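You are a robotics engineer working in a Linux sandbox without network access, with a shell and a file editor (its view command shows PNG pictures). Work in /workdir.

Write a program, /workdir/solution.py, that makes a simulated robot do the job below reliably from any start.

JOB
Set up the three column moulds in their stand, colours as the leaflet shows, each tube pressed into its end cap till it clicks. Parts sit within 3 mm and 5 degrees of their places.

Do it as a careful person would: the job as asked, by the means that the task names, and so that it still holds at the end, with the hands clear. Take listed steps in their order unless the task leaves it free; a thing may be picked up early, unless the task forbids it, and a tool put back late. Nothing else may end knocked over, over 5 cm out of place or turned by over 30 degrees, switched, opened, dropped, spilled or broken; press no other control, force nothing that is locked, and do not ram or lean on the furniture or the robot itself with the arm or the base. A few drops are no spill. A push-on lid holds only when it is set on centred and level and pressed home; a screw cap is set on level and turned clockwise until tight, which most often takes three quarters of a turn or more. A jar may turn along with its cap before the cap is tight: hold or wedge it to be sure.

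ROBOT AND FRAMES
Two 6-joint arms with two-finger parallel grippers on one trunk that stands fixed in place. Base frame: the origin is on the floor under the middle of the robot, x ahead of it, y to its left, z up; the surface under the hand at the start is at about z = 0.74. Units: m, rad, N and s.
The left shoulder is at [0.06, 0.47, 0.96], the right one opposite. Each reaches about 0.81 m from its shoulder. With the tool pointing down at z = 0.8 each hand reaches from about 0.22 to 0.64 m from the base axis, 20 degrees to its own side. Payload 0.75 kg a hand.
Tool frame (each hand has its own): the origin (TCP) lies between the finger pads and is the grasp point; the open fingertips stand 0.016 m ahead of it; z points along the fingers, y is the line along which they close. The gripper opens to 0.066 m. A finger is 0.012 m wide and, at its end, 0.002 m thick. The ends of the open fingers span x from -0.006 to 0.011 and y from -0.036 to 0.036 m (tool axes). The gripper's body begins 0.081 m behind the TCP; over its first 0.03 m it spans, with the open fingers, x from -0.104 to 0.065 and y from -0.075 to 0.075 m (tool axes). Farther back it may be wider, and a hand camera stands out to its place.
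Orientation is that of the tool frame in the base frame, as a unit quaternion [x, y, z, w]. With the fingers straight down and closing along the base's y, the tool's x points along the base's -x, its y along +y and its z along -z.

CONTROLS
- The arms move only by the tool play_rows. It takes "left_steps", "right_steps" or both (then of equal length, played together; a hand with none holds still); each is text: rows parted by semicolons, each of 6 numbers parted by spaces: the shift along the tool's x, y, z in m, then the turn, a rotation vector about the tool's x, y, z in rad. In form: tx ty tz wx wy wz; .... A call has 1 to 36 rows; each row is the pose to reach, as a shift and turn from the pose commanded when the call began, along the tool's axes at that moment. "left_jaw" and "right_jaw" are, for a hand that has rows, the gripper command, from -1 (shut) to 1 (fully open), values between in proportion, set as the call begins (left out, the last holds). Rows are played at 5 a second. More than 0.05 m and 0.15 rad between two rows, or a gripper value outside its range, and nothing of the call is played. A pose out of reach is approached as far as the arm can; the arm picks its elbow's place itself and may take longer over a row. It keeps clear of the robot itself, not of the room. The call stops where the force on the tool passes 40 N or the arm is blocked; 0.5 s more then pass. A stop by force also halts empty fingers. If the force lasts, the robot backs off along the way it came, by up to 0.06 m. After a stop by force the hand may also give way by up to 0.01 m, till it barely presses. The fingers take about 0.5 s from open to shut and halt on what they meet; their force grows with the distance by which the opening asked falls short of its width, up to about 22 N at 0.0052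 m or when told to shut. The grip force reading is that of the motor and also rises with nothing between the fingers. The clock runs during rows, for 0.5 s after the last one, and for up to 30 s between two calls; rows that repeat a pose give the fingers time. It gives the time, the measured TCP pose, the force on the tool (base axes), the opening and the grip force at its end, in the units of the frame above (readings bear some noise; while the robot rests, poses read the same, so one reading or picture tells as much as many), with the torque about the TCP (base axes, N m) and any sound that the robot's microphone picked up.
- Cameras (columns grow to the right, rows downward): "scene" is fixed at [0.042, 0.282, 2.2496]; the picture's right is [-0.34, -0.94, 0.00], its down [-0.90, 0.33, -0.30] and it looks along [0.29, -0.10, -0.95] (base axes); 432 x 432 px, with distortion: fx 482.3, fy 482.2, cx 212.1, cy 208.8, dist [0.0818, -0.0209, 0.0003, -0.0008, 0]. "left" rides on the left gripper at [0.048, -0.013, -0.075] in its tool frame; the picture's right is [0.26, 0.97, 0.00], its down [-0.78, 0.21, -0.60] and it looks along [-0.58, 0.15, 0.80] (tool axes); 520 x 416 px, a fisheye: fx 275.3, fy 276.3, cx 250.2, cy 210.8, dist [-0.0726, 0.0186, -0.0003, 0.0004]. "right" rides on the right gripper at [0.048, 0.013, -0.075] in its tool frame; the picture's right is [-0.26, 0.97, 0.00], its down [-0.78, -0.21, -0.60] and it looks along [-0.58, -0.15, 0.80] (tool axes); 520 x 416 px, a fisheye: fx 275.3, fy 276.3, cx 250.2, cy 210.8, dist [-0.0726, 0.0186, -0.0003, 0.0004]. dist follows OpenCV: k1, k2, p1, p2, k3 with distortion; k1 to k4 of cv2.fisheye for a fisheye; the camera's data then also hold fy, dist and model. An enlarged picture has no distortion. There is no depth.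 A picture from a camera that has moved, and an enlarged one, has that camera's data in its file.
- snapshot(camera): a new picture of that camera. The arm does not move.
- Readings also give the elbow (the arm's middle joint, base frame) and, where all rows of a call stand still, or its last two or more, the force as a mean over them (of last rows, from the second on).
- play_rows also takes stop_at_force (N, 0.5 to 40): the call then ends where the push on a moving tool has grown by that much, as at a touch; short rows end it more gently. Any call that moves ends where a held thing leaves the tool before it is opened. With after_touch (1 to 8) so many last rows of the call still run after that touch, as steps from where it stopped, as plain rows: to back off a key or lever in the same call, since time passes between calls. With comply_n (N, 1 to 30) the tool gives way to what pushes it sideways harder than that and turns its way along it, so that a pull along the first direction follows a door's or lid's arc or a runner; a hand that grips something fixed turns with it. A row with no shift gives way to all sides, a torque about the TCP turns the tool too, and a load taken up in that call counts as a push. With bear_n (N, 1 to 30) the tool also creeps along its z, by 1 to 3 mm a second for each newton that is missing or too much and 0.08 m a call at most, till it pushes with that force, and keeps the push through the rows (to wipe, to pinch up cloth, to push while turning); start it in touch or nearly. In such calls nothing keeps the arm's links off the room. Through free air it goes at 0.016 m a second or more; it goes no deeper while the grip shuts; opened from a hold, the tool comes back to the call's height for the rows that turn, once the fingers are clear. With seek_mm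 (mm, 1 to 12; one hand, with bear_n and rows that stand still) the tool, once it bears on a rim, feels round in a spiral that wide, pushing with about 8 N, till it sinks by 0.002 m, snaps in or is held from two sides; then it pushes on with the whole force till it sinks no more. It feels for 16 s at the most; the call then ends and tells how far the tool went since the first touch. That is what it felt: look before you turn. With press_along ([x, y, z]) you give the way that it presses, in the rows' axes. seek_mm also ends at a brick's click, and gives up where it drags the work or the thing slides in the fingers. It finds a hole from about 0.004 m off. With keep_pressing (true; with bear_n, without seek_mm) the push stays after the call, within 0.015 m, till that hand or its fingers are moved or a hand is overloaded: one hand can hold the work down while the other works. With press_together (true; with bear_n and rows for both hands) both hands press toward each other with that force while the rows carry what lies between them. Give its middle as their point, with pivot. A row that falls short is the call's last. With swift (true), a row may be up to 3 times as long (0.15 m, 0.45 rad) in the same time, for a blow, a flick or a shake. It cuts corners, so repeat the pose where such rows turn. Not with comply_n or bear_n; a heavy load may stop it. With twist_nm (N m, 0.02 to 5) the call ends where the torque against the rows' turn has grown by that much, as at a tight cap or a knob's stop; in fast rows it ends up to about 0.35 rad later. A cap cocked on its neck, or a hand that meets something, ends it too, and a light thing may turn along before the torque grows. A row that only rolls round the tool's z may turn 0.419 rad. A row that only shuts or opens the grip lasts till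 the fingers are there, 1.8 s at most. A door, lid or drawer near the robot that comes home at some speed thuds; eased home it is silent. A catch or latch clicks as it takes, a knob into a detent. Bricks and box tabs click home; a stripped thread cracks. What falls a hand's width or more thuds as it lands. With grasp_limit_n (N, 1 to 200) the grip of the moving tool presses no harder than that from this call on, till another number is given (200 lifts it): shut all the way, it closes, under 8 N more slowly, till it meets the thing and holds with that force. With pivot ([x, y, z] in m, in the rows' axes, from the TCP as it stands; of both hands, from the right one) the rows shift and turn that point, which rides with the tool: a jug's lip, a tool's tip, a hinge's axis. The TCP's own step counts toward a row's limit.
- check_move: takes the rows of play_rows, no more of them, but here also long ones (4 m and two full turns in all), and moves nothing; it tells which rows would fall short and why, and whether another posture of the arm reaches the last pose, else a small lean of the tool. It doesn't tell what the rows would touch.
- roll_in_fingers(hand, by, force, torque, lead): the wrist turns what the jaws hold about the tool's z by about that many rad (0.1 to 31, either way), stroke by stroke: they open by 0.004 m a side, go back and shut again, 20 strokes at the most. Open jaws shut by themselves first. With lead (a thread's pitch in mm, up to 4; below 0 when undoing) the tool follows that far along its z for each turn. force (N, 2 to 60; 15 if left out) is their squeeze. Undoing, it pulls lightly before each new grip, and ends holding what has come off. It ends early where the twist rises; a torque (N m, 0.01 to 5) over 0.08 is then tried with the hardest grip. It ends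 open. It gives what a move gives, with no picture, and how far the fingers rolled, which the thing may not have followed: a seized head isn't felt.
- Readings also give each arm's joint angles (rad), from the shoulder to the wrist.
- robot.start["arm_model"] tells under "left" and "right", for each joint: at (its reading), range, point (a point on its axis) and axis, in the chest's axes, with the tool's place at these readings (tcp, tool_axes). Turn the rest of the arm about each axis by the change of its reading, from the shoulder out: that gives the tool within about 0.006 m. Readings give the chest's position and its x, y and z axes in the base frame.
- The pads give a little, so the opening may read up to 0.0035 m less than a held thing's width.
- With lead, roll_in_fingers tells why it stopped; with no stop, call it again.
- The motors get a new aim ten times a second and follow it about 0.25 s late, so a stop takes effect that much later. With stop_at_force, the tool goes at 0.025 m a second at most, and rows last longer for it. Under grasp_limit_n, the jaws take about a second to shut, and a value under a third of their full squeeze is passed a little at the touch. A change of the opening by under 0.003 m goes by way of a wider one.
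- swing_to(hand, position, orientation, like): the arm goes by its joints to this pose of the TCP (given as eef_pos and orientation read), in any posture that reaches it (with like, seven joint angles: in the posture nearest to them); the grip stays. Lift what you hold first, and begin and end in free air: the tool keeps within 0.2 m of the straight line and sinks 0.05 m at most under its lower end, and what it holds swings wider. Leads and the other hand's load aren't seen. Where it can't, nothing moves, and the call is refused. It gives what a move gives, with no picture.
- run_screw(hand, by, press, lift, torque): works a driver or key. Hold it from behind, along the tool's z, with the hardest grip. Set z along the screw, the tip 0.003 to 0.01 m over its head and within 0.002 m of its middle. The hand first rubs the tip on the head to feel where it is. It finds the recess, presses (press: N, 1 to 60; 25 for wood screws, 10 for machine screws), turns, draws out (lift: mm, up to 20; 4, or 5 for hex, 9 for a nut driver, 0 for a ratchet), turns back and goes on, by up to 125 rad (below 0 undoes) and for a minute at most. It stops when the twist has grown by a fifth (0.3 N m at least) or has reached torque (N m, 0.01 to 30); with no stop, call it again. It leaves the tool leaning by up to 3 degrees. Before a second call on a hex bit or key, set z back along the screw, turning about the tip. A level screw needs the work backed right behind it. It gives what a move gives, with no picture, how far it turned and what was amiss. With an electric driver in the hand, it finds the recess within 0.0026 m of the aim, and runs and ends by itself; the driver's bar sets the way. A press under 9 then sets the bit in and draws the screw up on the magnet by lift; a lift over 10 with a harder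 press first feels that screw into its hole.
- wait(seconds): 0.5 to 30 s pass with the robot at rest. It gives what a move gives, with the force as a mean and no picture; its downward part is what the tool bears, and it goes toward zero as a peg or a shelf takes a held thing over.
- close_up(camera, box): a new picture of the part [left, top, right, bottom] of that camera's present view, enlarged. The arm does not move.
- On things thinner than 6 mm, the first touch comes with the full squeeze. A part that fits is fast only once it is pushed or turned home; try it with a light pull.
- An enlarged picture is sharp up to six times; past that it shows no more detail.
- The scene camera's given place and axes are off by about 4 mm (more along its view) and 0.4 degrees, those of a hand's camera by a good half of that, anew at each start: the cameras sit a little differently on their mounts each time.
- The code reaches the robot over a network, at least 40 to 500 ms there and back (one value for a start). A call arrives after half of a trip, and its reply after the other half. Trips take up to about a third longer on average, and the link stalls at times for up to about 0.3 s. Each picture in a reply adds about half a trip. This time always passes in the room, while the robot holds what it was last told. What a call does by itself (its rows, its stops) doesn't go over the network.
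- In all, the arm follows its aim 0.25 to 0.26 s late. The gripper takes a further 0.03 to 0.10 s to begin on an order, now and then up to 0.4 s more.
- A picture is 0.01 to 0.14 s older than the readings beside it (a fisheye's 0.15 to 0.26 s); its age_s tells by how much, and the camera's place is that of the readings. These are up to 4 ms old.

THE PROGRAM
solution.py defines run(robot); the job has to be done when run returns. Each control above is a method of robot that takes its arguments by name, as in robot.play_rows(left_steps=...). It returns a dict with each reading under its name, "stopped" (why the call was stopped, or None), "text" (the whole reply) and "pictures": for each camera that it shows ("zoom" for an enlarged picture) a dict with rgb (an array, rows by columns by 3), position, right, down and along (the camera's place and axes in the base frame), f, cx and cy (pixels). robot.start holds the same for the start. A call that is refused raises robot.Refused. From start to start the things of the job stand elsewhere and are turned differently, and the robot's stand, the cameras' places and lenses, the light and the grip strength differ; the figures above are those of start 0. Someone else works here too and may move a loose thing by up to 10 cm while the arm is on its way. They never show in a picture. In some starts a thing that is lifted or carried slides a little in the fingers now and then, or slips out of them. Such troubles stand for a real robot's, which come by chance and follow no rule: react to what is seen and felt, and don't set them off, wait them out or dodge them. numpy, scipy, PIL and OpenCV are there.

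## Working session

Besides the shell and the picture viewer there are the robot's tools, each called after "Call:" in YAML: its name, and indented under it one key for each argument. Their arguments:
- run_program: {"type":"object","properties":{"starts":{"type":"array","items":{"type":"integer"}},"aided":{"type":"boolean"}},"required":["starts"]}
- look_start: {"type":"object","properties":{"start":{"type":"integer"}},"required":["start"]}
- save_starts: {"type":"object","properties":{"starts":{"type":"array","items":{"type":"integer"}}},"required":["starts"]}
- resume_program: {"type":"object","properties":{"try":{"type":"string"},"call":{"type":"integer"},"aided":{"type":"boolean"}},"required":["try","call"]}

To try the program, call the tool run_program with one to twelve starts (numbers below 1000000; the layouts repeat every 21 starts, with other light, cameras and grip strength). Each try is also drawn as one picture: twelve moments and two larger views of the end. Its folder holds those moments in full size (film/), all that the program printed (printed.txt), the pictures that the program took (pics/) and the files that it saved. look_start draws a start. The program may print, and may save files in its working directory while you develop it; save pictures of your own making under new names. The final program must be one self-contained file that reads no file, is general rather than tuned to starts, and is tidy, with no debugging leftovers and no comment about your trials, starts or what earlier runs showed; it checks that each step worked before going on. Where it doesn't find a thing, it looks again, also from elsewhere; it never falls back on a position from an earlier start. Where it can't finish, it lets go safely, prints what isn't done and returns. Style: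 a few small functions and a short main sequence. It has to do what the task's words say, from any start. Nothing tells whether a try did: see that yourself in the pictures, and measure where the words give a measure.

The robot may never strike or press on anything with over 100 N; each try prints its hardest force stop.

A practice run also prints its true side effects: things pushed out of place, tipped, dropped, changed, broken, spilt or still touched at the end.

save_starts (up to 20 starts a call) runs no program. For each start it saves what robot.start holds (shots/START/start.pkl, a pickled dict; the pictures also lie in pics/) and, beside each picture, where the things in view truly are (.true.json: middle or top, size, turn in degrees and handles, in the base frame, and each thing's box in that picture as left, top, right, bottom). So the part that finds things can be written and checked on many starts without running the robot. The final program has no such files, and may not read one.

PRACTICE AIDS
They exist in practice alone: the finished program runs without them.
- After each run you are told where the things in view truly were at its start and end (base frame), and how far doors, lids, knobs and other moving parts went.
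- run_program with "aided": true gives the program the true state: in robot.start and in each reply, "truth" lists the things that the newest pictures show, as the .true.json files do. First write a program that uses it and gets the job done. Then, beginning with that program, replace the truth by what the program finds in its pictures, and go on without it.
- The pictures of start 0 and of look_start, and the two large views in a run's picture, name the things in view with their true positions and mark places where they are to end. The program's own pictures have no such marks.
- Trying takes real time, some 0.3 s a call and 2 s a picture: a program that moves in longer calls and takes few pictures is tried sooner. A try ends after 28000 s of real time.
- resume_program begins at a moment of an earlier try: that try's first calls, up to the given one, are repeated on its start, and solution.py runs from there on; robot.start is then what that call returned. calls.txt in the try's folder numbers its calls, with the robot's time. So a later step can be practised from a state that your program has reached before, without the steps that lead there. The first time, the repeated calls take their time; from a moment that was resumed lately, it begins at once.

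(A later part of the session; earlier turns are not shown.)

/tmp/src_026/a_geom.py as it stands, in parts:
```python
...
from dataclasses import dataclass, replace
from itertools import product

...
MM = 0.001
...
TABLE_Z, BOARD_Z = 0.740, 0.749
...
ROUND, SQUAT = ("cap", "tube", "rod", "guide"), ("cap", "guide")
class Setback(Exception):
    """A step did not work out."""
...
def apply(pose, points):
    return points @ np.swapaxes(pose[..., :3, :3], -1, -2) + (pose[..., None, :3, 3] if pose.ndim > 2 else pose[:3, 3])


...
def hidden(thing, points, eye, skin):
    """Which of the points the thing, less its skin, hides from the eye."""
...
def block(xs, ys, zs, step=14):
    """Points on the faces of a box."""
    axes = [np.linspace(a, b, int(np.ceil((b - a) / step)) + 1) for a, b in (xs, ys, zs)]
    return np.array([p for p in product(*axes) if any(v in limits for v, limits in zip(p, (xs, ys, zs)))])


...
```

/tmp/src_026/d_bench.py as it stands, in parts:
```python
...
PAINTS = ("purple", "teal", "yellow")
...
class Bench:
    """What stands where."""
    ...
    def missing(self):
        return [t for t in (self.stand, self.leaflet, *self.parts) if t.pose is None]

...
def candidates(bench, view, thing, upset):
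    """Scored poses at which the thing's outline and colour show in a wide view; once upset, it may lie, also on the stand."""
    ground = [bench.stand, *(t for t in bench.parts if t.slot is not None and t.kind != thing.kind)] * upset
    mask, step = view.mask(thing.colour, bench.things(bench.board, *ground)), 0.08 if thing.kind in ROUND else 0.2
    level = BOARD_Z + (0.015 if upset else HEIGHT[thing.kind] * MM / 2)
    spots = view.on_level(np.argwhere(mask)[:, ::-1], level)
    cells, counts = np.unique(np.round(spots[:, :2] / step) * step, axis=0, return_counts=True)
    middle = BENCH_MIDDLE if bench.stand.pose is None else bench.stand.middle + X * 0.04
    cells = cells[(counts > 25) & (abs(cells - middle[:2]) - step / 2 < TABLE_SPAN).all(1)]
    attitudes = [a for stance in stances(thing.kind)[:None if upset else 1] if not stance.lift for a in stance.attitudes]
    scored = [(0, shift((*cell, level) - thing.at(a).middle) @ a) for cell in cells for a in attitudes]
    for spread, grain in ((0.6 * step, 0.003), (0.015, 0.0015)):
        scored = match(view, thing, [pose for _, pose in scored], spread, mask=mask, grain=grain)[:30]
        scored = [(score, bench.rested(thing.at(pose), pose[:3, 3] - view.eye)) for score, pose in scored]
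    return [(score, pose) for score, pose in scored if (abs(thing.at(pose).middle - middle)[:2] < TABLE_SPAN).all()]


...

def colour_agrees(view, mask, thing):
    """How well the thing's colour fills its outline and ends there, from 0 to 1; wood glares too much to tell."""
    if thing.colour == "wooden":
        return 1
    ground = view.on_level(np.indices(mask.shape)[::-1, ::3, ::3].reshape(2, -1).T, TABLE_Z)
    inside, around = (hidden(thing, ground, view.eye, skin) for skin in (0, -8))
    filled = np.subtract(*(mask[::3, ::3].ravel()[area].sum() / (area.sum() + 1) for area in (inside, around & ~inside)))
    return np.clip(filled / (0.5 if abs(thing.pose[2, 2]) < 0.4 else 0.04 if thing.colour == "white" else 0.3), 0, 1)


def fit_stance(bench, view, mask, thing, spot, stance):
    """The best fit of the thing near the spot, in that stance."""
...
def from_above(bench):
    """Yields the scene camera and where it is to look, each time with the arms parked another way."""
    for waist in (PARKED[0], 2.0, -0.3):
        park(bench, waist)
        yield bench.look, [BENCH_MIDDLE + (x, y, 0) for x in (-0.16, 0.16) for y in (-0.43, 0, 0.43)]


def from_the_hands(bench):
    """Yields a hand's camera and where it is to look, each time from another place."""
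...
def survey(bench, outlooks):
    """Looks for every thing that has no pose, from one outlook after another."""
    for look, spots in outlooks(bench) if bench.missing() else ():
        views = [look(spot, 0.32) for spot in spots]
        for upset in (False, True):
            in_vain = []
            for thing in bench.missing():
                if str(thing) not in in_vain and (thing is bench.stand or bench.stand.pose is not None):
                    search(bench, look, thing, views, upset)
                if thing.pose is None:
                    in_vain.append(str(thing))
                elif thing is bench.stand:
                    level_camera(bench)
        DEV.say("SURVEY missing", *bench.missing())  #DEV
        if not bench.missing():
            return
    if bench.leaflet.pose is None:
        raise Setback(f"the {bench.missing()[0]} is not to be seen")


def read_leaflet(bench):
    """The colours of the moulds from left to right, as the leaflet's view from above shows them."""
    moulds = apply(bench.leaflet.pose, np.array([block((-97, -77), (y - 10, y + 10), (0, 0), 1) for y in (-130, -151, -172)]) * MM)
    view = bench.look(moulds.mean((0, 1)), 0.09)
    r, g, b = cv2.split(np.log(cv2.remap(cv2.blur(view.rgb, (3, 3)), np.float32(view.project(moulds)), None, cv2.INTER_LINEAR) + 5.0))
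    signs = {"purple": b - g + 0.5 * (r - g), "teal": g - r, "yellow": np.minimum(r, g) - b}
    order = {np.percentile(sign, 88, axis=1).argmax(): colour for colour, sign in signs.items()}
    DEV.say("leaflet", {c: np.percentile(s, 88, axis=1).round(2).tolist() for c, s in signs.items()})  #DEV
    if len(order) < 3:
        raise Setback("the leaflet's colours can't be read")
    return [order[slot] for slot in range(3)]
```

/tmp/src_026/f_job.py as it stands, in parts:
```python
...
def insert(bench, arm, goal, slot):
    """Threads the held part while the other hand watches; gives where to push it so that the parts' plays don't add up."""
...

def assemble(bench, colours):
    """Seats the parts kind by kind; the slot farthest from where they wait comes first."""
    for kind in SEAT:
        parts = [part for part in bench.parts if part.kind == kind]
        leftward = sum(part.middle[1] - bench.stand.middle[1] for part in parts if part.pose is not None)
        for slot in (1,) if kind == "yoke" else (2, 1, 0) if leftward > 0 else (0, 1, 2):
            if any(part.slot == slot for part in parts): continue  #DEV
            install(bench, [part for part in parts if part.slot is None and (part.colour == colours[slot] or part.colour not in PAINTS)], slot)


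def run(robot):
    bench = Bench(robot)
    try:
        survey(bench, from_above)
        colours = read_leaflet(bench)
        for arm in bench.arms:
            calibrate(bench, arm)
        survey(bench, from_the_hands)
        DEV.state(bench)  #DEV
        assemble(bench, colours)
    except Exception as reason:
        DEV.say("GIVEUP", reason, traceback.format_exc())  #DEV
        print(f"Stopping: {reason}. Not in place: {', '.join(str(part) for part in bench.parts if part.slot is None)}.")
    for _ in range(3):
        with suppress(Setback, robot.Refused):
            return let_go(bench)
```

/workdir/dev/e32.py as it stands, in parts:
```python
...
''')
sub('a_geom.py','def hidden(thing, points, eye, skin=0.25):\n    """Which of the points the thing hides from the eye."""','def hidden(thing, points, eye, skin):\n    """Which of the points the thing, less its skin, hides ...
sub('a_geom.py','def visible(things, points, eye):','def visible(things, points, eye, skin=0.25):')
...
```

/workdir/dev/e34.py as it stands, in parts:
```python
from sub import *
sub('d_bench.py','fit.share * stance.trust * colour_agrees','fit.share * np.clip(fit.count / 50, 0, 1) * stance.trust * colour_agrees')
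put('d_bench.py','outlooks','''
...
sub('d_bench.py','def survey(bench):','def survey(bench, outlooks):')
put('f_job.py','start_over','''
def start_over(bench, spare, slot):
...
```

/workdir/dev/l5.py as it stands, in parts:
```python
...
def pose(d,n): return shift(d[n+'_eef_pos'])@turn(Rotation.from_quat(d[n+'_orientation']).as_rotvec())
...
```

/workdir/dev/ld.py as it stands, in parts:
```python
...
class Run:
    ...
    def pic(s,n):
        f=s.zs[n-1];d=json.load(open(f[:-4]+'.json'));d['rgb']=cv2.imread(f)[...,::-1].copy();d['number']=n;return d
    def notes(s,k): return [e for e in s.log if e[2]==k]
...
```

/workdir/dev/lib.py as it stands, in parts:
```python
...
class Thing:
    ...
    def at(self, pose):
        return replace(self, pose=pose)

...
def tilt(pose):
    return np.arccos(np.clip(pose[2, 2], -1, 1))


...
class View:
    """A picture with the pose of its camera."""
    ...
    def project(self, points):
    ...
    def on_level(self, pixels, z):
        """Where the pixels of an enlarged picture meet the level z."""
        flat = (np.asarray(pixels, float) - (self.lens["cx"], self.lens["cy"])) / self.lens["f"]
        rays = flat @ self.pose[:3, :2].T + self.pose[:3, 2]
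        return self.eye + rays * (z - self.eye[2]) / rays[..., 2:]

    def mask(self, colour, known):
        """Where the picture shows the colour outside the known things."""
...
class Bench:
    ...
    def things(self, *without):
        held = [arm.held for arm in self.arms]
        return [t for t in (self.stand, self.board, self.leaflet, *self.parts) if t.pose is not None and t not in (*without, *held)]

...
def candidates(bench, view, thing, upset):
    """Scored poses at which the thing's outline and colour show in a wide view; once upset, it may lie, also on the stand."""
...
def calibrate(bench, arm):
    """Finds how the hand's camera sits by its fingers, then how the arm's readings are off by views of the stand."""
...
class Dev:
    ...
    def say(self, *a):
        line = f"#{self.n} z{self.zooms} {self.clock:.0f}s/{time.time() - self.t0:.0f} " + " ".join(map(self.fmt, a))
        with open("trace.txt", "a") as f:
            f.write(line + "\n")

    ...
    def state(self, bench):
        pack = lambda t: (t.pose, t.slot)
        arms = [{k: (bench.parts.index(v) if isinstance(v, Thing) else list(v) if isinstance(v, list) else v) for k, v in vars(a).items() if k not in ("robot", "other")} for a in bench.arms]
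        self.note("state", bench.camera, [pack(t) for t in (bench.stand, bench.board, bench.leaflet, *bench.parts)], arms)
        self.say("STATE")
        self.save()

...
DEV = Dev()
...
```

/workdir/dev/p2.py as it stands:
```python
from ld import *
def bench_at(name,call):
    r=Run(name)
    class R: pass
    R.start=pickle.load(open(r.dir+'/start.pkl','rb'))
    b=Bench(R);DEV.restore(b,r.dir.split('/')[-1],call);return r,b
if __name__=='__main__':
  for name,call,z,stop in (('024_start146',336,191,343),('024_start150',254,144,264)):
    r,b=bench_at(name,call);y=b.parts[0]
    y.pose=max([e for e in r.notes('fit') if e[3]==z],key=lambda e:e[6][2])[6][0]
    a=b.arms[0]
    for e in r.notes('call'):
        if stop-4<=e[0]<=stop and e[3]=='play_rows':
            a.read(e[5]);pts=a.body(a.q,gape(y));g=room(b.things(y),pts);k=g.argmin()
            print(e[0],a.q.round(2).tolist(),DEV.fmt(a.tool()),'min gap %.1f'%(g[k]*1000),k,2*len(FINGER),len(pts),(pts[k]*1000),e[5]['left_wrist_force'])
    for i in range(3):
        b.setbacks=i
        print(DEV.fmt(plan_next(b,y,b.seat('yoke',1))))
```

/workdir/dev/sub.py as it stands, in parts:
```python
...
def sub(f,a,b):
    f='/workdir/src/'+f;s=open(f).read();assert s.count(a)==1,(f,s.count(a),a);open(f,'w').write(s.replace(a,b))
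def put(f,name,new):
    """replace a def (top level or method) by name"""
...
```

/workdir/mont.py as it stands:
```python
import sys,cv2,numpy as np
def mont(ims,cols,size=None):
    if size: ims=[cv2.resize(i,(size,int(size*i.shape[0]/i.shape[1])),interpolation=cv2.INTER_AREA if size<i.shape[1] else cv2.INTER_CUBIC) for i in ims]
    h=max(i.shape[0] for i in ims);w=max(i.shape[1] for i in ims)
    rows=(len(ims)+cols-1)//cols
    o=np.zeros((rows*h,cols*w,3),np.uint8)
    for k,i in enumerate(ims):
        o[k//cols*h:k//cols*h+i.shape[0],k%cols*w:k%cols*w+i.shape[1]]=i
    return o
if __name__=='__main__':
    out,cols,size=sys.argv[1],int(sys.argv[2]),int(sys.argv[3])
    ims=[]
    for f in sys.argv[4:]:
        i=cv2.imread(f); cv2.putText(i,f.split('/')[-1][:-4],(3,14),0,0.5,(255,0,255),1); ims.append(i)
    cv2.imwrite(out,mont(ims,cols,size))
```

```bash
cd /workdir && export OMP_NUM_THREADS=1; grep "inspect\|SURVEY" runs/026_start161/trace.txt | grep -v None | cut -c1-130 | sed -n 28,70p; echo; grep "inspect\|SURVEY" runs/026_start157/trace.txt | grep -v None | cut -c1-130 | head -50; cat dev/fake.py; cd dev; python3 ld.py 026_start161 3 500 97:raw 99:raw 100:raw; cp /tmp/m.png /tmp/m1.png;  python3 ld.py 026_start157 3 500 2:raw 3:raw 6:raw; python3 -c "
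import cv2,numpy as np
cv2.imwrite('/tmp/m.png',np.vstack([cv2.imread(f'/tmp/m{i}.png') for i in (1,'')]))"
```

```text
#83 z79 415s/1533 inspect purple rod fit[(616.3 -162.7 749.0 t0.1) s0.49 n51]
#91 z87 415s/1779 inspect purple rod fit[(616.3 -162.7 749.0 t0.1) s0.45 n47]
#92 z88 415s/1793 inspect purple rod fit[(616.3 -162.7 749.0 t0.1) s0.49 n52]
#95 z91 415s/1830 inspect purple rod fit[(616.4 -162.7 749.0 t0.1) s0.54 n69]
#97 z93 415s/1849 inspect purple rod fit[(617.0 -162.9 749.0 t0.1) s0.51 n56]
#98 z94 415s/1857 inspect purple rod fit[(616.3 -162.6 749.0 t0.1) s0.50 n56]
#98 z94 415s/1857 SURVEY missing white tube white tube purple rod
#113 z107 647s/1934 inspect purple rod fit[(613.5 -160.4 751.2 t0.2) s0.65 n142]
#114 z108 647s/1944 inspect purple rod fit[(616.2 -162.9 749.0 t0.2) s0.77 n144]
#115 z109 647s/1953 inspect purple rod fit[(616.1 -162.9 749.0 t0.2) s0.78 n145]
#121 z115 647s/2048 SURVEY missing white tube white tube
#149 z126 888s/2112 inspect white tube fit[(534.3 382.5 749.0 t0.2) s0.90 n236]
#161 z138 888s/2227 SURVEY missing white tube
#164 z140 978s/2240 inspect white tube fit[(535.3 296.4 749.0 t0.1) s0.06 n116]
#173 z149 978s/2329 SURVEY missing white tube
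#178 z153 1055s/2362 inspect white tube fit[(382.3 -517.3 765.0 t88.0) s0.19 n22]
#184 z159 1055s/2430 SURVEY missing white tube
#187 z161 1131s/2442 inspect white tube fit[(692.0 -511.0 770.2 t91.7) s0.40 n36]
#188 z162 1131s/2453 inspect white tube fit[(689.4 -488.5 778.5 t91.7) s0.46 n44]
#189 z163 1131s/2464 inspect white tube fit[(704.1 -510.9 768.1 t91.6) s0.46 n49]
#190 z164 1131s/2474 inspect white tube fit[(704.6 -516.1 764.0 t91.6) s0.44 n47]
#192 z166 1131s/2491 inspect white tube fit[(534.4 296.0 745.3 t0.4) s0.80 n198]
#192 z166 1131s/2491 SURVEY missing

#9 z7 13s/31 inspect wooden stand fit[(604.7 64.2 749.4 t0.2) s0.92 n502]
#11 z9 13s/56 inspect white leaflet fit[(827.4 62.1 879.7 t59.6) s0.98 n270]
#12 z10 13s/83 inspect wooden yoke fit[(449.1 62.6 759.0 t0.0) s0.93 n378]
#13 z11 13s/90 inspect orange cap fit[(450.3 362.8 749.1 t0.2) s0.89 n152]
#14 z12 13s/97 inspect white tube fit[(587.7 264.4 749.0 t0.1) s0.92 n244]
#15 z13 13s/100 inspect orange cap fit[(450.0 276.7 749.1 t0.2) s0.93 n162]
#16 z14 13s/109 inspect white tube fit[(616.3 449.4 749.0 t0.0) s0.86 n192]
#17 z15 13s/117 inspect orange cap fit[(484.6 485.5 749.8 t20.3) s0.89 n73]
#18 z16 13s/120 inspect orange cap fit[(484.5 485.6 749.8 t20.3) s0.87 n70]
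#25 z23 13s/309 inspect purple guide fit[(427.9 -430.7 740.0 t0.0) s0.80 n126]
#26 z24 13s/314 inspect teal guide fit[(377.0 -279.4 747.4 t20.5) s0.81 n126]
#27 z25 13s/338 inspect yellow guide fit[(364.0 11.2 743.7 t10.3) s0.78 n123]
#28 z26 13s/343 inspect purple rod fit[(556.3 -418.8 740.0 t0.0) s0.84 n166]
#29 z27 13s/362 inspect teal rod fit[(527.3 -145.0 749.0 t0.1) s0.80 n150]
#30 z28 13s/373 inspect yellow rod fit[(664.2 -130.1 749.0 t0.1) s0.83 n162]
#36 z34 13s/508 SURVEY missing white tube
#56 z52 168s/806 SURVEY missing white tube
#70 z64 296s/962 inspect white tube fit[(341.2 553.0 764.7 t71.6) s0.17 n22]
#71 z65 296s/1073 inspect white tube fit[(332.1 548.6 764.7 t73.8) s0.18 n24]
#76 z70 296s/1196 SURVEY missing white tube
#114 z91 530s/1593 inspect white tube fit[(833.8 -170.9 755.1 t30.4) s0.17 n23]
#115 z92 530s/1621 SURVEY missing white tube
#118 z94 639s/1629 inspect white tube fit[(599.1 362.6 749.4 t0.1) s0.97 n207]
#118 z94 639s/1629 SURVEY missing
from ld import *
import lib,os
os.makedirs('/tmp/w',exist_ok=True);os.chdir('/tmp/w')
class Fake:
    """emulates scene close-ups from the tiles of run 012"""
    def __init__(s,n):
        r=Run(f'012_start{n}');s.start=pickle.load(open(r.dir+'/start.pkl','rb'));p=pickle.load(open(r.dir+'/parked.pkl','rb'));s.truth=p['truth']+s.start['truth']
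        s.whole=View(p['pictures']['scene']);L=s.whole.lens;s.f,s.c=6*L['f'],np.array([6*L['cx'],6*L['cy']]);g=(np.stack(np.meshgrid(np.arange(432),np.arange(432)),-1)*6+2.5-s.c)/s.f;s.big=cv2.resize(cv2.remap(L['rgb'],np.float32(s.whole.project(s.whole.eye+g@s.whole.pose[:3,:2].T+s.whole.pose[:3,2])),None,cv2.INTER_LINEAR,borderMode=cv2.BORDER_REPLICATE),(2592,2592));s.pics=[]
        for k in range(len(r.zs)):
            t=r.pic(k+1);a=s.f/t['f'];v=View(t);px=s.whole.project(v.on_level(np.stack(np.meshgrid(np.arange(3,432,6),np.arange(3,432,6)),-1),.74))
            ref=cv2.remap(L['rgb'],np.float32(px),None,cv2.INTER_LINEAR,borderMode=cv2.BORDER_REPLICATE);g=np.median((ref+1.)/(cv2.resize(t['rgb'],(72,72),interpolation=cv2.INTER_AREA)+1.),axis=(0,1))
            cv2.warpAffine((t['rgb']*g).clip(0,255).astype(np.uint8),np.array([[a,0,s.c[0]-a*t['cx']],[0,a,s.c[1]-a*t['cy']]]),(2592,2592),dst=s.big,flags=cv2.INTER_LINEAR,borderMode=cv2.BORDER_TRANSPARENT)
        s.proto={k:t[k] for k in('position','right','down','along')}
    def close_up(s,camera,box):
        L=s.whole.lens;b=(np.array(box,float).reshape(2,2)-(L['cx'],L['cy']))/L['f'];r2=(b**2).sum(1,keepdims=True);b=b/(1+L['dist'][0]*r2+L['dist'][1]*r2**2)*s.f+s.c
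        h=int(np.ptp(b,axis=0).max()/2);o=(b.mean(0)-h).astype(int);crop=cv2.warpAffine(s.big,np.float32([[1,0,-o[0]],[0,1,-o[1]]]),(2*h,2*h),borderMode=cv2.BORDER_REPLICATE);a=432/(2*h)
        d=dict(s.proto,rgb=cv2.resize(crop,(432,432),interpolation=cv2.INTER_AREA),f=s.f*a,cx=(s.c[0]-o[0]+.5)*a-.5,cy=(s.c[1]-o[1]+.5)*a-.5,number=len(s.pics)+1);s.pics.append(d)
        return {'pictures':{'zoom':d}}
    def pic(s,n): return s.pics[n-1]
    draw=Run.draw
if __name__=='__main__':
    lib.travel=lambda *a:None;ims=[]
    for n in map(int,sys.argv[2:]):
        t0=time.time();f=Fake(n);b=Bench(f);DEV.log=[];survey(b,from_above);o=f'{n} {time.time()-t0:.0f}s z{len(f.pics)} '
        try: o+=''.join(c[0] for c in read_leaflet(b))
        except Exception as e: o+=' LEAFLET '+str(e)
        off=0
        for t in(b.stand,*b.parts):
            if t.pose is None: o+=f' | {t} MISSING';ims+=[f.draw(e) for e in DEV.log if e[2]=='fit' and e[5][:2]==(t.kind,t.colour)][:2];continue
            T=min([x for x in f.truth if x['name'].endswith(t.kind)],key=lambda x:norm(x['centre']-t.middle));d=(t.middle-T['centre']-off)*1000
            if t is b.stand: off=d*(1,1,0)/1000;continue
            e=[e for e in DEV.log if e[2]=='fit' and e[6][0] is t.pose][0]
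            if norm(d)>4.5 or abs(np.degrees(tilt(t.pose))-T['tilt'])>4 or e[6][1]<.65: o+=f" | {t} {d} t{np.degrees(tilt(t.pose)):.0f}/{T['tilt']} s{e[6][1]:.2f}";ims.append(f.draw(e))
        print(o);pickle.dump((b.camera,[t.pose for t in(b.stand,b.board,b.leaflet,*b.parts)]),open(f'/tmp/w/survey{n}.pkl','wb'))
    if ims: cv2.imwrite(f'/tmp/m{sys.argv[1]}.png',mont(ims[:12],4,380))
```

View /tmp/m.png

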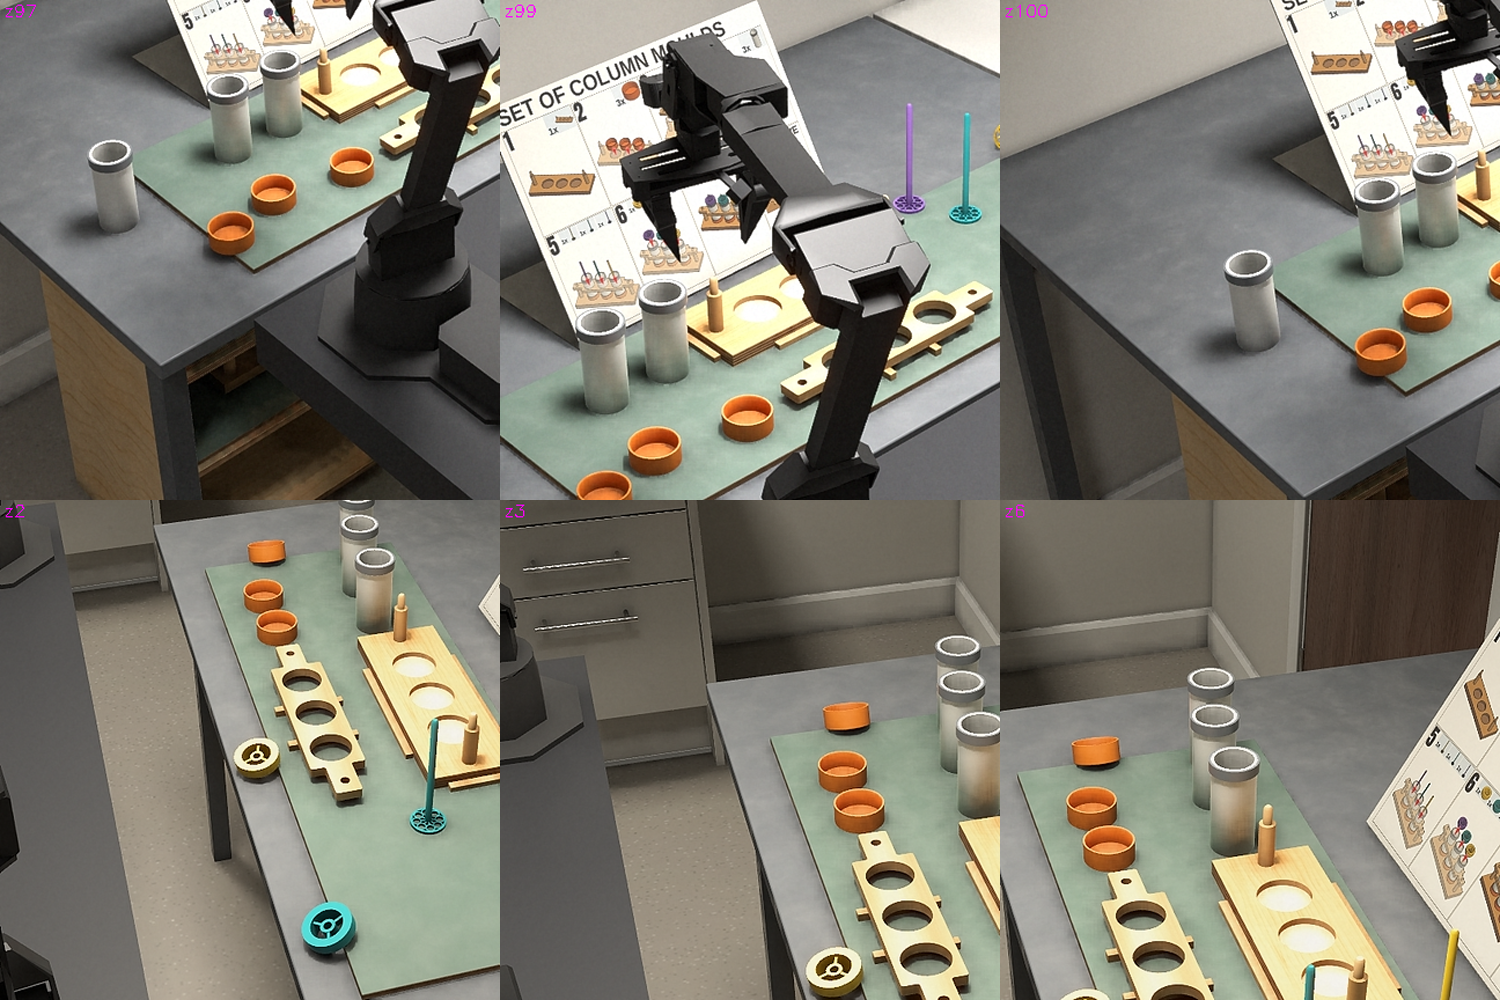

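```bash
cd /workdir/dev && export OMP_NUM_THREADS=1; cat i1.sh; cat i1.py | head -40; cat > m1.py <<'E'
from p2 import *
ims=[]
for name,zs in (('026_start161',(97,99,100,140)),('026_start157',(3,6,5,2))):
    r=Run(name);call=r.notes('state')[0][0];r,b=bench_at(name,call)
    tubes=[p for p in b.parts if p.kind=='tube'];truth=[t.at(t.pose) for t in tubes]
    for t in tubes[(1 if '161' in name else 2):]: t.pose=None
    for z in zs:
        e=[e for e in r.notes('fit') if e[3]==z]
        v=View(r.pic(z),e[0][4] if e else b.camera);m=v.mask('white',b.things(b.board))
        im=v.rgb[...,::-1].copy();im[m>0]=(im[m>0]*.4+np.array([0,0,150])).astype(np.uint8);ims.append(im)
        c=candidates(b,v,tubes[2],False)
        print(name,z,[(round(s,2),round(min(norm(tubes[2].at(p).middle-t.middle) for t in truth)*1000)) for s,p in c[:8]])
cv2.imwrite('/tmp/m.png',mont(ims,4,390))
E
python3 m1.py
```

```text
python3 i1.py "$@" | sed 's/    try [a-z]* [a-z]* fit.([-0-9.]* [-0-9.]* / /; s/\] (0.*/|/' | tr -d '\n' | sed 's/inspect/\ninspect/g; s/[0-9]s /s\n/g'; echo
"""re-run inspect on recorded close views: i1.py RUN:zoom[:u] ..."""
from ld import *
import os;os.makedirs('/tmp/w',exist_ok=True);os.chdir('/tmp/w')
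class R: pass
def bench_at(r,call):
    ro=R();ro.start=pickle.load(open(r.dir+'/start.pkl','rb'));b=Bench(ro);S=[e[0] for e in r.notes('state')]
    DEV.restore(b,r.dir.split('/')[-1],max([s for s in S if s<=call],default=S[0]));return b
def redo(r,n,upset):
    e=[e for e in r.notes('fit') if e[3]==n][-1];b=bench_at(r,e[0]);t=unpack(e[5]);spot=t.middle
    for p in b.parts:
        if p.slot is None and p.pose is not None and p.kind==t.kind and norm(p.middle-spot)<.04: p.pose=None
    v=View(r.pic(n),e[4]);DEV.log=[];f=inspect(b,lambda *a:v,t.at(None),spot);k=([x for x in DEV.log if x[2]=="fit"] or [e])[0]
    DEV.truth=[x for c in r.notes('call') if abs(c[0]-e[0])<9 for x in c[5].get('truth',[])]
    return e,t,f,k
if __name__=='__main__':
    DEV.say=lambda *a:print(*map(DEV.fmt,a));ims=[]
    for a in sys.argv[1:]:
        run,n,*u=a.split(':');r=Run(run);t0=time.time();e,t,f,k=redo(r,int(n),bool(u));print('=>',a,t.at(f.pose).middle*1000,DEV.true(t.at(f.pose)),'%.1fs'%(time.time()-t0));ims.append(r.draw(k))
    cv2.imwrite('/tmp/m.png',mont(ims,4,400))
026_start161 97 [(np.float64(0.1), 244), (np.float64(0.1), 247), (np.float64(0.1), 245), (np.float64(0.08), 247), (np.float64(0.08), 244), (np.float64(0.06), 163), (np.float64(0.06), 165), (np.float64(0.05), 194)]
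026_start161 99 [(np.float64(0.09), 279), (np.float64(0.08), 687), (np.float64(0.07), 281), (np.float64(0.07), 245), (np.float64(0.06), 230), (np.float64(0.06), 242), (np.float64(0.06), 10), (np.float64(0.04), 434)]
026_start161 100 [(np.float64(0.07), 164), (np.float64(0.06), 165), (np.float64(0.06), 78), (np.float64(0.05), 98), (np.float64(0.05), 90), (np.float64(0.04), 211), (np.float64(0.04), 167), (np.float64(0.04), 48)]
026_start161 140 [(np.float64(0.37), 0), (np.float64(0.34), 1), (np.float64(0.09), 48), (np.float64(0.05), 43)]
026_start157 3 [(np.float64(0.13), 275), (np.float64(0.13), 275), (np.float64(0.13), 275), (np.float64(0.12), 276), (np.float64(0.12), 274), (np.float64(0.12), 263), (np.float64(0.11), 262), (np.float64(0.11), 345)]
026_start157 6 [(np.float64(0.1), 254), (np.float64(0.08), 254), (np.float64(0.08), 235), (np.float64(0.07), 3), (np.float64(0.04), 351)]
026_start157 5 [(np.float64(0.08), 130), (np.float64(0.07), 239)]
026_start157 2 [(np.float64(0.25), 287), (np.float64(0.21), 349), (np.float64(0.13), 264), (np.float64(0.13), 274), (np.float64(0.13), 276), (np.float64(0.13), 263), (np.float64(0.13), 264), (np.float64(0.12), 254)]
```

View /tmp/m.png

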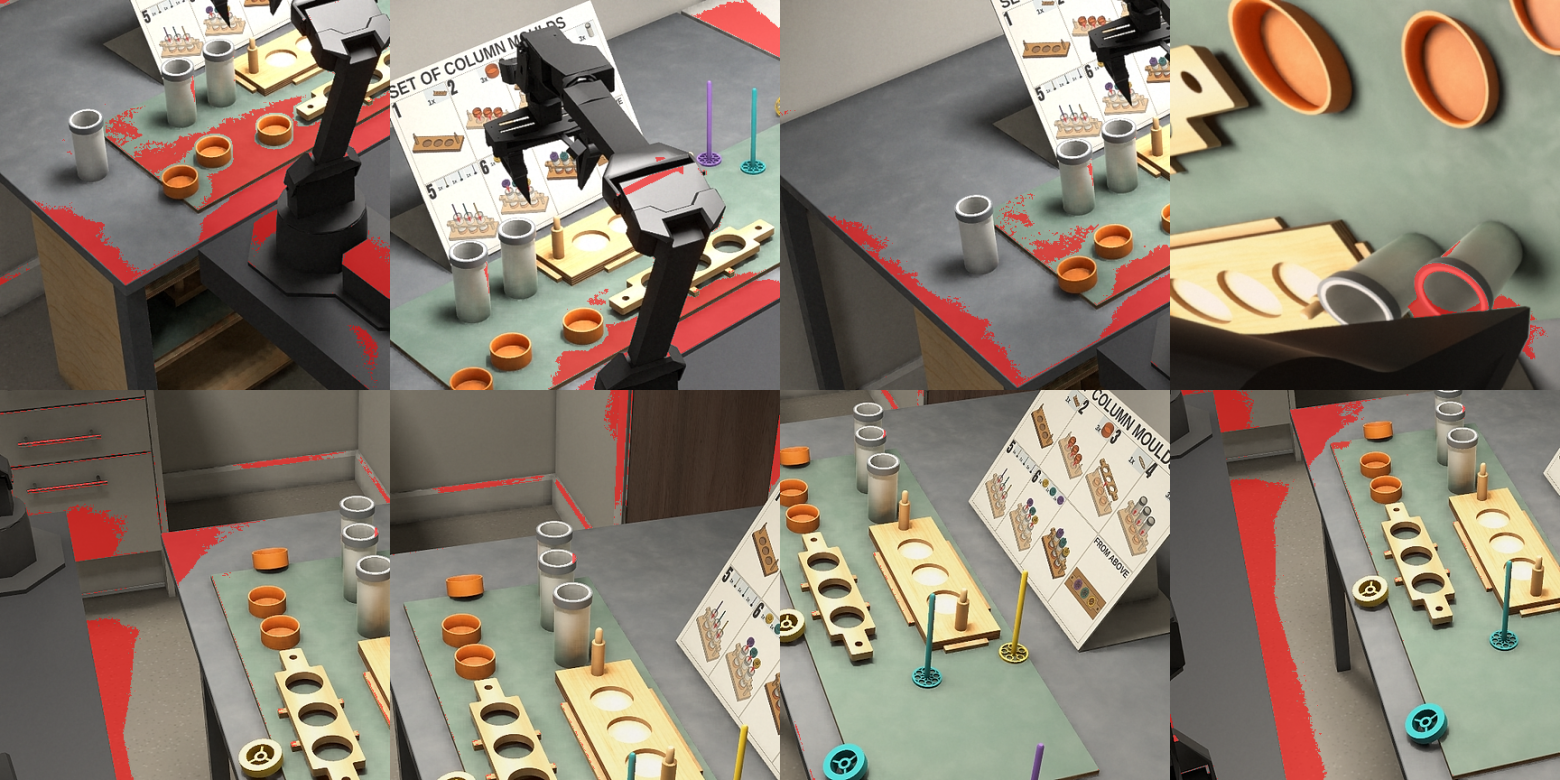

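```bash
cd /workdir && export OMP_NUM_THREADS=1; grep -n "no clear way" -B14 -A3 runs/026_start159/trace.txt | cut -c1-170; cd dev; python3 s9.py 026; cat > m2.py <<'E'
"""rank of true upright tubes among candidates, leaflet masked or not"""
from p2 import *
import os
for d in sorted(sum((glob.glob(f'/workdir/runs/{p}_start*') for p in sys.argv[1:]),[])):
    name=os.path.basename(d);r=Run(name);r,b=bench_at(name,r.notes('state')[0][0])
    tubes=[p for p in b.parts if p.kind=='tube'];truth=[t.middle for t in tubes if t.pose is not None and tilt(t.pose)<.2]
    for t in b.parts[2:]: t.pose=None
    views=[View(r.pic(z),b.camera) for z in range(1,7)];o=name
    for leaf in (b.leaflet.pose,None):
        b.leaflet.pose=leaf
        c=[(s,tubes[0].at(p).middle) for v in views for s,p in candidates(b,v,tubes[0],False)]
        true=[max([s for s,m in c if norm(m-t)<.02],default=0) for t in truth]
        false=[]
        for s,m in sorted(c,key=lambda x:-x[0]):
            if all(norm(m-t)>.03 for t in truth+[f[1] for f in false]): false.append((s,m))
        o+=' | true '+' '.join('%.2f'%s for s in true)+' false '+' '.join('%.2f'%f[0] for f in false[:6:2])
    print(o,flush=True)
E
(python3 m2.py 026 018 > /tmp/a.txt &) ; python3 m2.py 019 020 > /tmp/b.txt; sleep 20; cat /tmp/a.txt /tmp/b.txt
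```

```text
462-#346 z147 819s/1309 OFF yellow rod tube <-0.8 -1.4 -13.8|-0.9 0.6 -0.4> None
463-#347 z147 827s/1314 press 0.002 <0.2 0.2 1.6|0.1 -0.2 0.0>
464-#352 z149 832s/1321 steady 148 left s0.77 n361 <-2.2 -0.8 -1.2|-0.2 -0.6 0.6>
465-#352 z149 832s/1323 steady 149 right s0.65 n290 <-0.5 0.9 0.9|-0.4 -0.1 -0.1>
466-#352 z149 832s/1325   view 148 yellow rod fit[(548.2 48.6 762.3 t0.0) s0.61 n22] <0.0 -0.7 -0.9|-0.0 -0.0 0.0>
467-#352 z149 832s/1325   view 149 yellow rod fit[(549.9 50.3 761.0 t0.0) s0.76 n40] <1.7 1.0 -2.2|-0.0 -0.0 0.0>
468-#352 z149 832s/1325 PLACED yellow rod <0.3 0.1 -1.1|-0.0 -0.0 0.0> None
469-#352 z149 832s/1325 STATE
470-#352 z149 832s/1325 plan purple guide plan[3.6 left h20 lean-48 goal (547.8 193.3 865.4 t0.0)]
471-#352 z149 832s/1353 travel left spare -0.30
472-#356 z150 861s/1370 eyed purple guide fit[(363.4 -177.8 750.5 t0.7) s0.82 n124] <0.9 -1.3 1.5|-0.4 -0.4 0.0>
473-#358 z151 864s/1374 eyed purple guide fit[(363.3 -178.0 750.6 t0.6) s0.79 n120] <-0.1 -0.2 0.1|-0.0 0.1 -0.0>
474-#361 z151 870s/1377 shut 0.0523 <1.8 0.5 3.4|-0.3 -0.3 0.3>
475-#362 z151 872s/1402 travel left spare -1.13
476:#362 z151 872s/1402 SETBACK the left arm has no clear way
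477-#362 z151 872s/1402 STATE
478-#362 z151 872s/1402 travel right spare 0.21
479-#365 z151 893s/1417 travel left spare 0.59
cap>stand sh>=6.3 36 deeper 0 missed 0 dz mean 0.3 sd 0.7
guide>rod sh<6.3 6 deeper 0 missed 0 dz mean -3.3 sd 2.6
guide>rod sh>=6.3 30 deeper 0 missed 0 dz mean -2.3 sd 1.8
guide>tube sh>=6.3 36 deeper 0 missed 0 dz mean 0.2 sd 0.7
rod>tube sh<6.3 33 deeper 1 missed 0 dz mean -3.7 sd 2.3
rod>tube sh>=6.3 3 deeper 0 missed 0 dz mean -1.3 sd 1.3
tube>cap sh>=6.3 36 deeper 0 missed 0 dz mean -1.8 sd 1.4
tube>yoke sh<6.3 9 deeper 0 missed 0 dz mean -2.6 sd 2.7
tube>yoke sh>=6.3 27 deeper 0 missed 0 dz mean -1.6 sd 1.4
yoke>stand sh>=6.3 12 deeper 0 missed 0 dz mean -1.5 sd 1.6
018_start64 | true 0.62 0.56 false 0.22 0.10 0.06 | true 0.62 0.56 false 0.24 0.21 0.19
018_start65 | true 0.51 0.54 false 0.21 0.16 0.12 | true 0.51 0.54 false 0.34 0.20 0.20
018_start68 | true 0.63 0.63 0.57 false 0.39 0.10 0.08 | true 0.63 0.63 0.57 false 0.39 0.16 0.14
018_start70 | true 0.65 0.57 0.59 false 0.30 0.17 0.12 | true 0.65 0.57 0.59 false 0.30 0.17 0.15
018_start73 | true 0.61 0.55 0.55 false 0.38 0.11 0.07 | true 0.61 0.55 0.55 false 0.38 0.26 0.20
018_start76 | true 0.61 0.59 0.61 false 0.11 0.05 0.05 | true 0.61 0.59 0.61 false 0.27 0.19 0.17
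018_start78 | true 0.74 0.46 false 0.19 0.18 0.15 | true 0.74 0.46 false 0.26 0.18 0.16
018_start82 | true 0.60 0.62 0.57 false 0.11 0.06 0.06 | true 0.60 0.62 0.57 false 0.47 0.30 0.21
026_start153 | true 0.68 0.61 0.60 false 0.31 0.26 0.11 | true 0.68 0.61 0.60 false 0.42 0.27 0.25
026_start154 | true 0.56 0.52 0.53 false 0.47 0.12 0.06 | true 0.56 0.52 0.53 false 0.47 0.29 0.22
026_start155 | true 0.61 0.60 0.49 false 0.15 0.11 0.04 | true 0.61 0.60 0.49 false 0.20 0.15 0.14
026_start156 | true 0.61 0.56 0.57 false 0.14 0.06 0.05 | true 0.61 0.56 0.57 false 0.25 0.16 0.16
026_start157 | true 0.50 0.46 0.40 false 0.41 0.30 0.22 | true 0.50 0.46 0.40 false 0.41 0.30 0.24
026_start158 | true 0.63 0.62 0.61 false 0.24 0.10 0.07 | true 0.63 0.62 0.61 false 0.37 0.24 0.21
026_start159 | true 0.52 0.51 0.51 false 0.36 0.18 0.05 | true 0.52 0.51 0.51 false 0.36 0.29 0.27
026_start160 | true 0.60 0.60 0.58 false 0.11 0.06 0.05 | true 0.60 0.60 0.58 false 0.31 0.21 0.18
026_start161 | true 0.31 0.00 0.10 false 0.23 0.15 0.11 | true 0.34 0.00 0.46 false 0.29 0.22 0.20
026_start162 | true 0.62 0.53 false 0.34 0.19 0.15 | true 0.62 0.53 false 0.45 0.26 0.22
026_start163 | true 0.69 0.62 0.50 false 0.26 0.11 0.07 | true 0.69 0.62 0.50 false 0.26 0.19 0.18
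026_start164 | true 0.57 0.49 0.46 false 0.19 0.11 0.10 | true 0.57 0.49 0.46 false 0.31 0.23 0.21
019_start100 | true 0.62 0.50 0.50 false 0.30 0.25 0.15 | true 0.62 0.50 0.50 false 0.35 0.30 0.25
019_start102 | true 0.54 0.53 0.56 false 0.32 0.14 0.05 | true 0.54 0.53 0.56 false 0.32 0.16 0.15
019_start103 | true 0.64 0.64 0.56 false 0.10 0.05 0.05 | true 0.64 0.64 0.56 false 0.51 0.26 0.16
019_start87 | true 0.71 0.55 false 0.49 0.20 0.10 | true 0.71 0.55 false 0.49 0.24 0.21
019_start88 | true 0.55 0.46 false 0.37 0.14 0.12 | true 0.55 0.46 false 0.37 0.16 0.15
019_start92 | true 0.61 0.60 0.49 false 0.16 0.09 0.04 | true 0.61 0.60 0.49 false 0.16 0.15 0.12
019_start95 | true 0.64 0.65 0.58 false 0.37 0.12 0.07 | true 0.64 0.65 0.58 false 0.37 0.25 0.18
019_start98 | true 0.50 0.44 0.00 false 0.42 0.18 0.15 | true 0.50 0.44 0.45 false 0.42 0.20 0.18
020_start105 | true 0.56 0.53 0.52 false 0.49 0.09 0.06 | true 0.56 0.53 0.52 false 0.49 0.18 0.16
020_start106 | true 0.62 0.53 false 0.23 0.07 0.06 | true 0.62 0.53 false 0.38 0.23 0.21
020_start108 | true 0.64 0.54 false 0.35 0.20 0.09 | true 0.64 0.54 false 0.50 0.24 0.21
020_start111 | true 0.62 0.59 0.57 false 0.40 0.11 0.06 | true 0.62 0.59 0.57 false 0.40 0.25 0.19
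020_start114 | true 0.66 0.62 0.61 false 0.13 0.09 0.07 | true 0.66 0.62 0.61 false 0.26 0.22 0.14
020_start117 | true 0.57 0.56 0.55 false 0.16 0.15 0.12 | true 0.57 0.56 0.55 false 0.19 0.16 0.15
020_start119 | true 0.57 0.55 0.29 false 0.42 0.11 0.10 | true 0.57 0.55 0.29 false 0.42 0.20 0.17
020_start122 | true 0.53 0.55 0.53 false 0.35 0.16 0.12 | true 0.53 0.55 0.53 false 0.35 0.24 0.19
020_start124 | true 0.64 0.60 0.56 false 0.25 0.11 0.09 | true 0.64 0.60 0.56 false 0.42 0.25 0.22
020_start125 | true 0.60 0.58 0.58 false 0.28 0.09 0.06 | true 0.60 0.58 0.58 false 0.28 0.21 0.19
```

```bash
cd /workdir && export OMP_NUM_THREADS=1 && python3 - <<'E'
import sys; sys.path.insert(0,'dev')
from sub import *
sub('a_geom.py','from itertools import product','from itertools import chain, product')
sub('d_bench.py','''    ground = [bench.stand, *(t for t in bench.parts if t.slot is not None and t.kind != thing.kind)] * upset
    mask, step = view.mask(thing.colour, bench.things(bench.board, *ground)), 0.08 if thing.kind in ROUND else 0.2
''','''    seated = [t for t in bench.parts if t.slot is not None and t.kind != thing.kind]
    backdrop = [bench.stand, *seated] if upset else [bench.leaflet] if thing.kind == "tube" else []
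    mask, step = view.mask(thing.colour, bench.things(bench.board, *backdrop)), 0.08 if thing.kind in ROUND else 0.2
''')
put('d_bench.py','colour_agrees','''def colour_agrees(view, mask, thing):
    """How well the thing's colour fills its outline and ends there, from 0 to 1."""
    ground = view.on_level(np.indices(mask.shape)[::-1, ::3, ::3].reshape(2, -1).T, TABLE_Z)
    inside, around = (hidden(thing, ground, view.eye, skin) for skin in (0, -8))
    filled, spilt = (mask[::3, ::3].ravel()[area].sum() / (area.sum() + 1) for area in (inside, around & ~inside))
    if thing.colour == "wooden":  # wood glares too much to tell
        return 1
    if abs(thing.pose[2, 2]) < 0.4:
        return np.clip((filled - spilt) / 0.5, 0, 1)
    return np.clip(filled / 0.04 if thing.colour == "white" else (filled - spilt) / 0.3, 0, 1)
''')
sub('d_bench.py','''    if bench.leaflet.pose is None:
        raise Setback(f"the {bench.missing()[0]} is not to be seen")
''','''    if bench.stand.pose is None or bench.leaflet.pose is None and outlooks is from_the_hands:
        raise Setback(f"the {bench.missing()[0]} is not to be seen")
''')
put('d_bench.py','read_leaflet','''def read_leaflet(bench):
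    """The colours of the moulds from left to right, from the first clear look at the leaflet's view from above."""
    moulds = apply(bench.leaflet.pose, np.array([block((-97, -77), (y - 10, y + 10), (0, 0), 1) for y in (-130, -151, -172)]) * MM)
    for look, _ in chain(from_above(bench), from_the_hands(bench)):
        view = look(moulds.mean((0, 1)), 0.09)
        r, g, b = cv2.split(np.log(cv2.remap(cv2.blur(view.rgb, (3, 3)), np.float32(view.project(moulds)), None, cv2.INTER_LINEAR) + 5.0))
        hints = np.percentile([b - g + 0.5 * (r - g), g - r, np.minimum(r, g) - b], 88, axis=2)  # by paint and slot
        clear = hints > np.median(hints, axis=1, keepdims=True) + 0.2
        DEV.say("leaflet", hints.round(2).tolist())  #DEV
        if clear.any(0).all():
            return [PAINTS[k] for k in clear.argmax(0)]
    raise Setback("the leaflet's colours can't be read")
''')
sub('f_job.py','''        colours = read_leaflet(bench)
''','')
sub('f_job.py','''        assemble(bench, colours)
    except''','''        assemble(bench, read_leaflet(bench))
    except''')
E
cat > dev/xleaf.py <<'E'


def experiment(robot):
    global chain
    bench = Bench(robot)
    survey(bench, from_above)
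    for arm in bench.arms:
        calibrate(bench, arm)
    survey(bench, from_the_hands)
    DEV.state(bench)
    for outlook in chain(from_above(bench), from_the_hands(bench)):
        chain = lambda *a: [outlook]
        try:
            DEV.say("READ", read_leaflet(bench))
        except Setback:
            DEV.say("READ none")
    seen, bench.leaflet.pose = bench.leaflet.pose, None
    survey(bench, from_the_hands)
    DEV.say("LEAFLET", seen, bench.leaflet.pose)
E
python3 build.py dev dev/xleaf.py
```

```text
1449 lines
```

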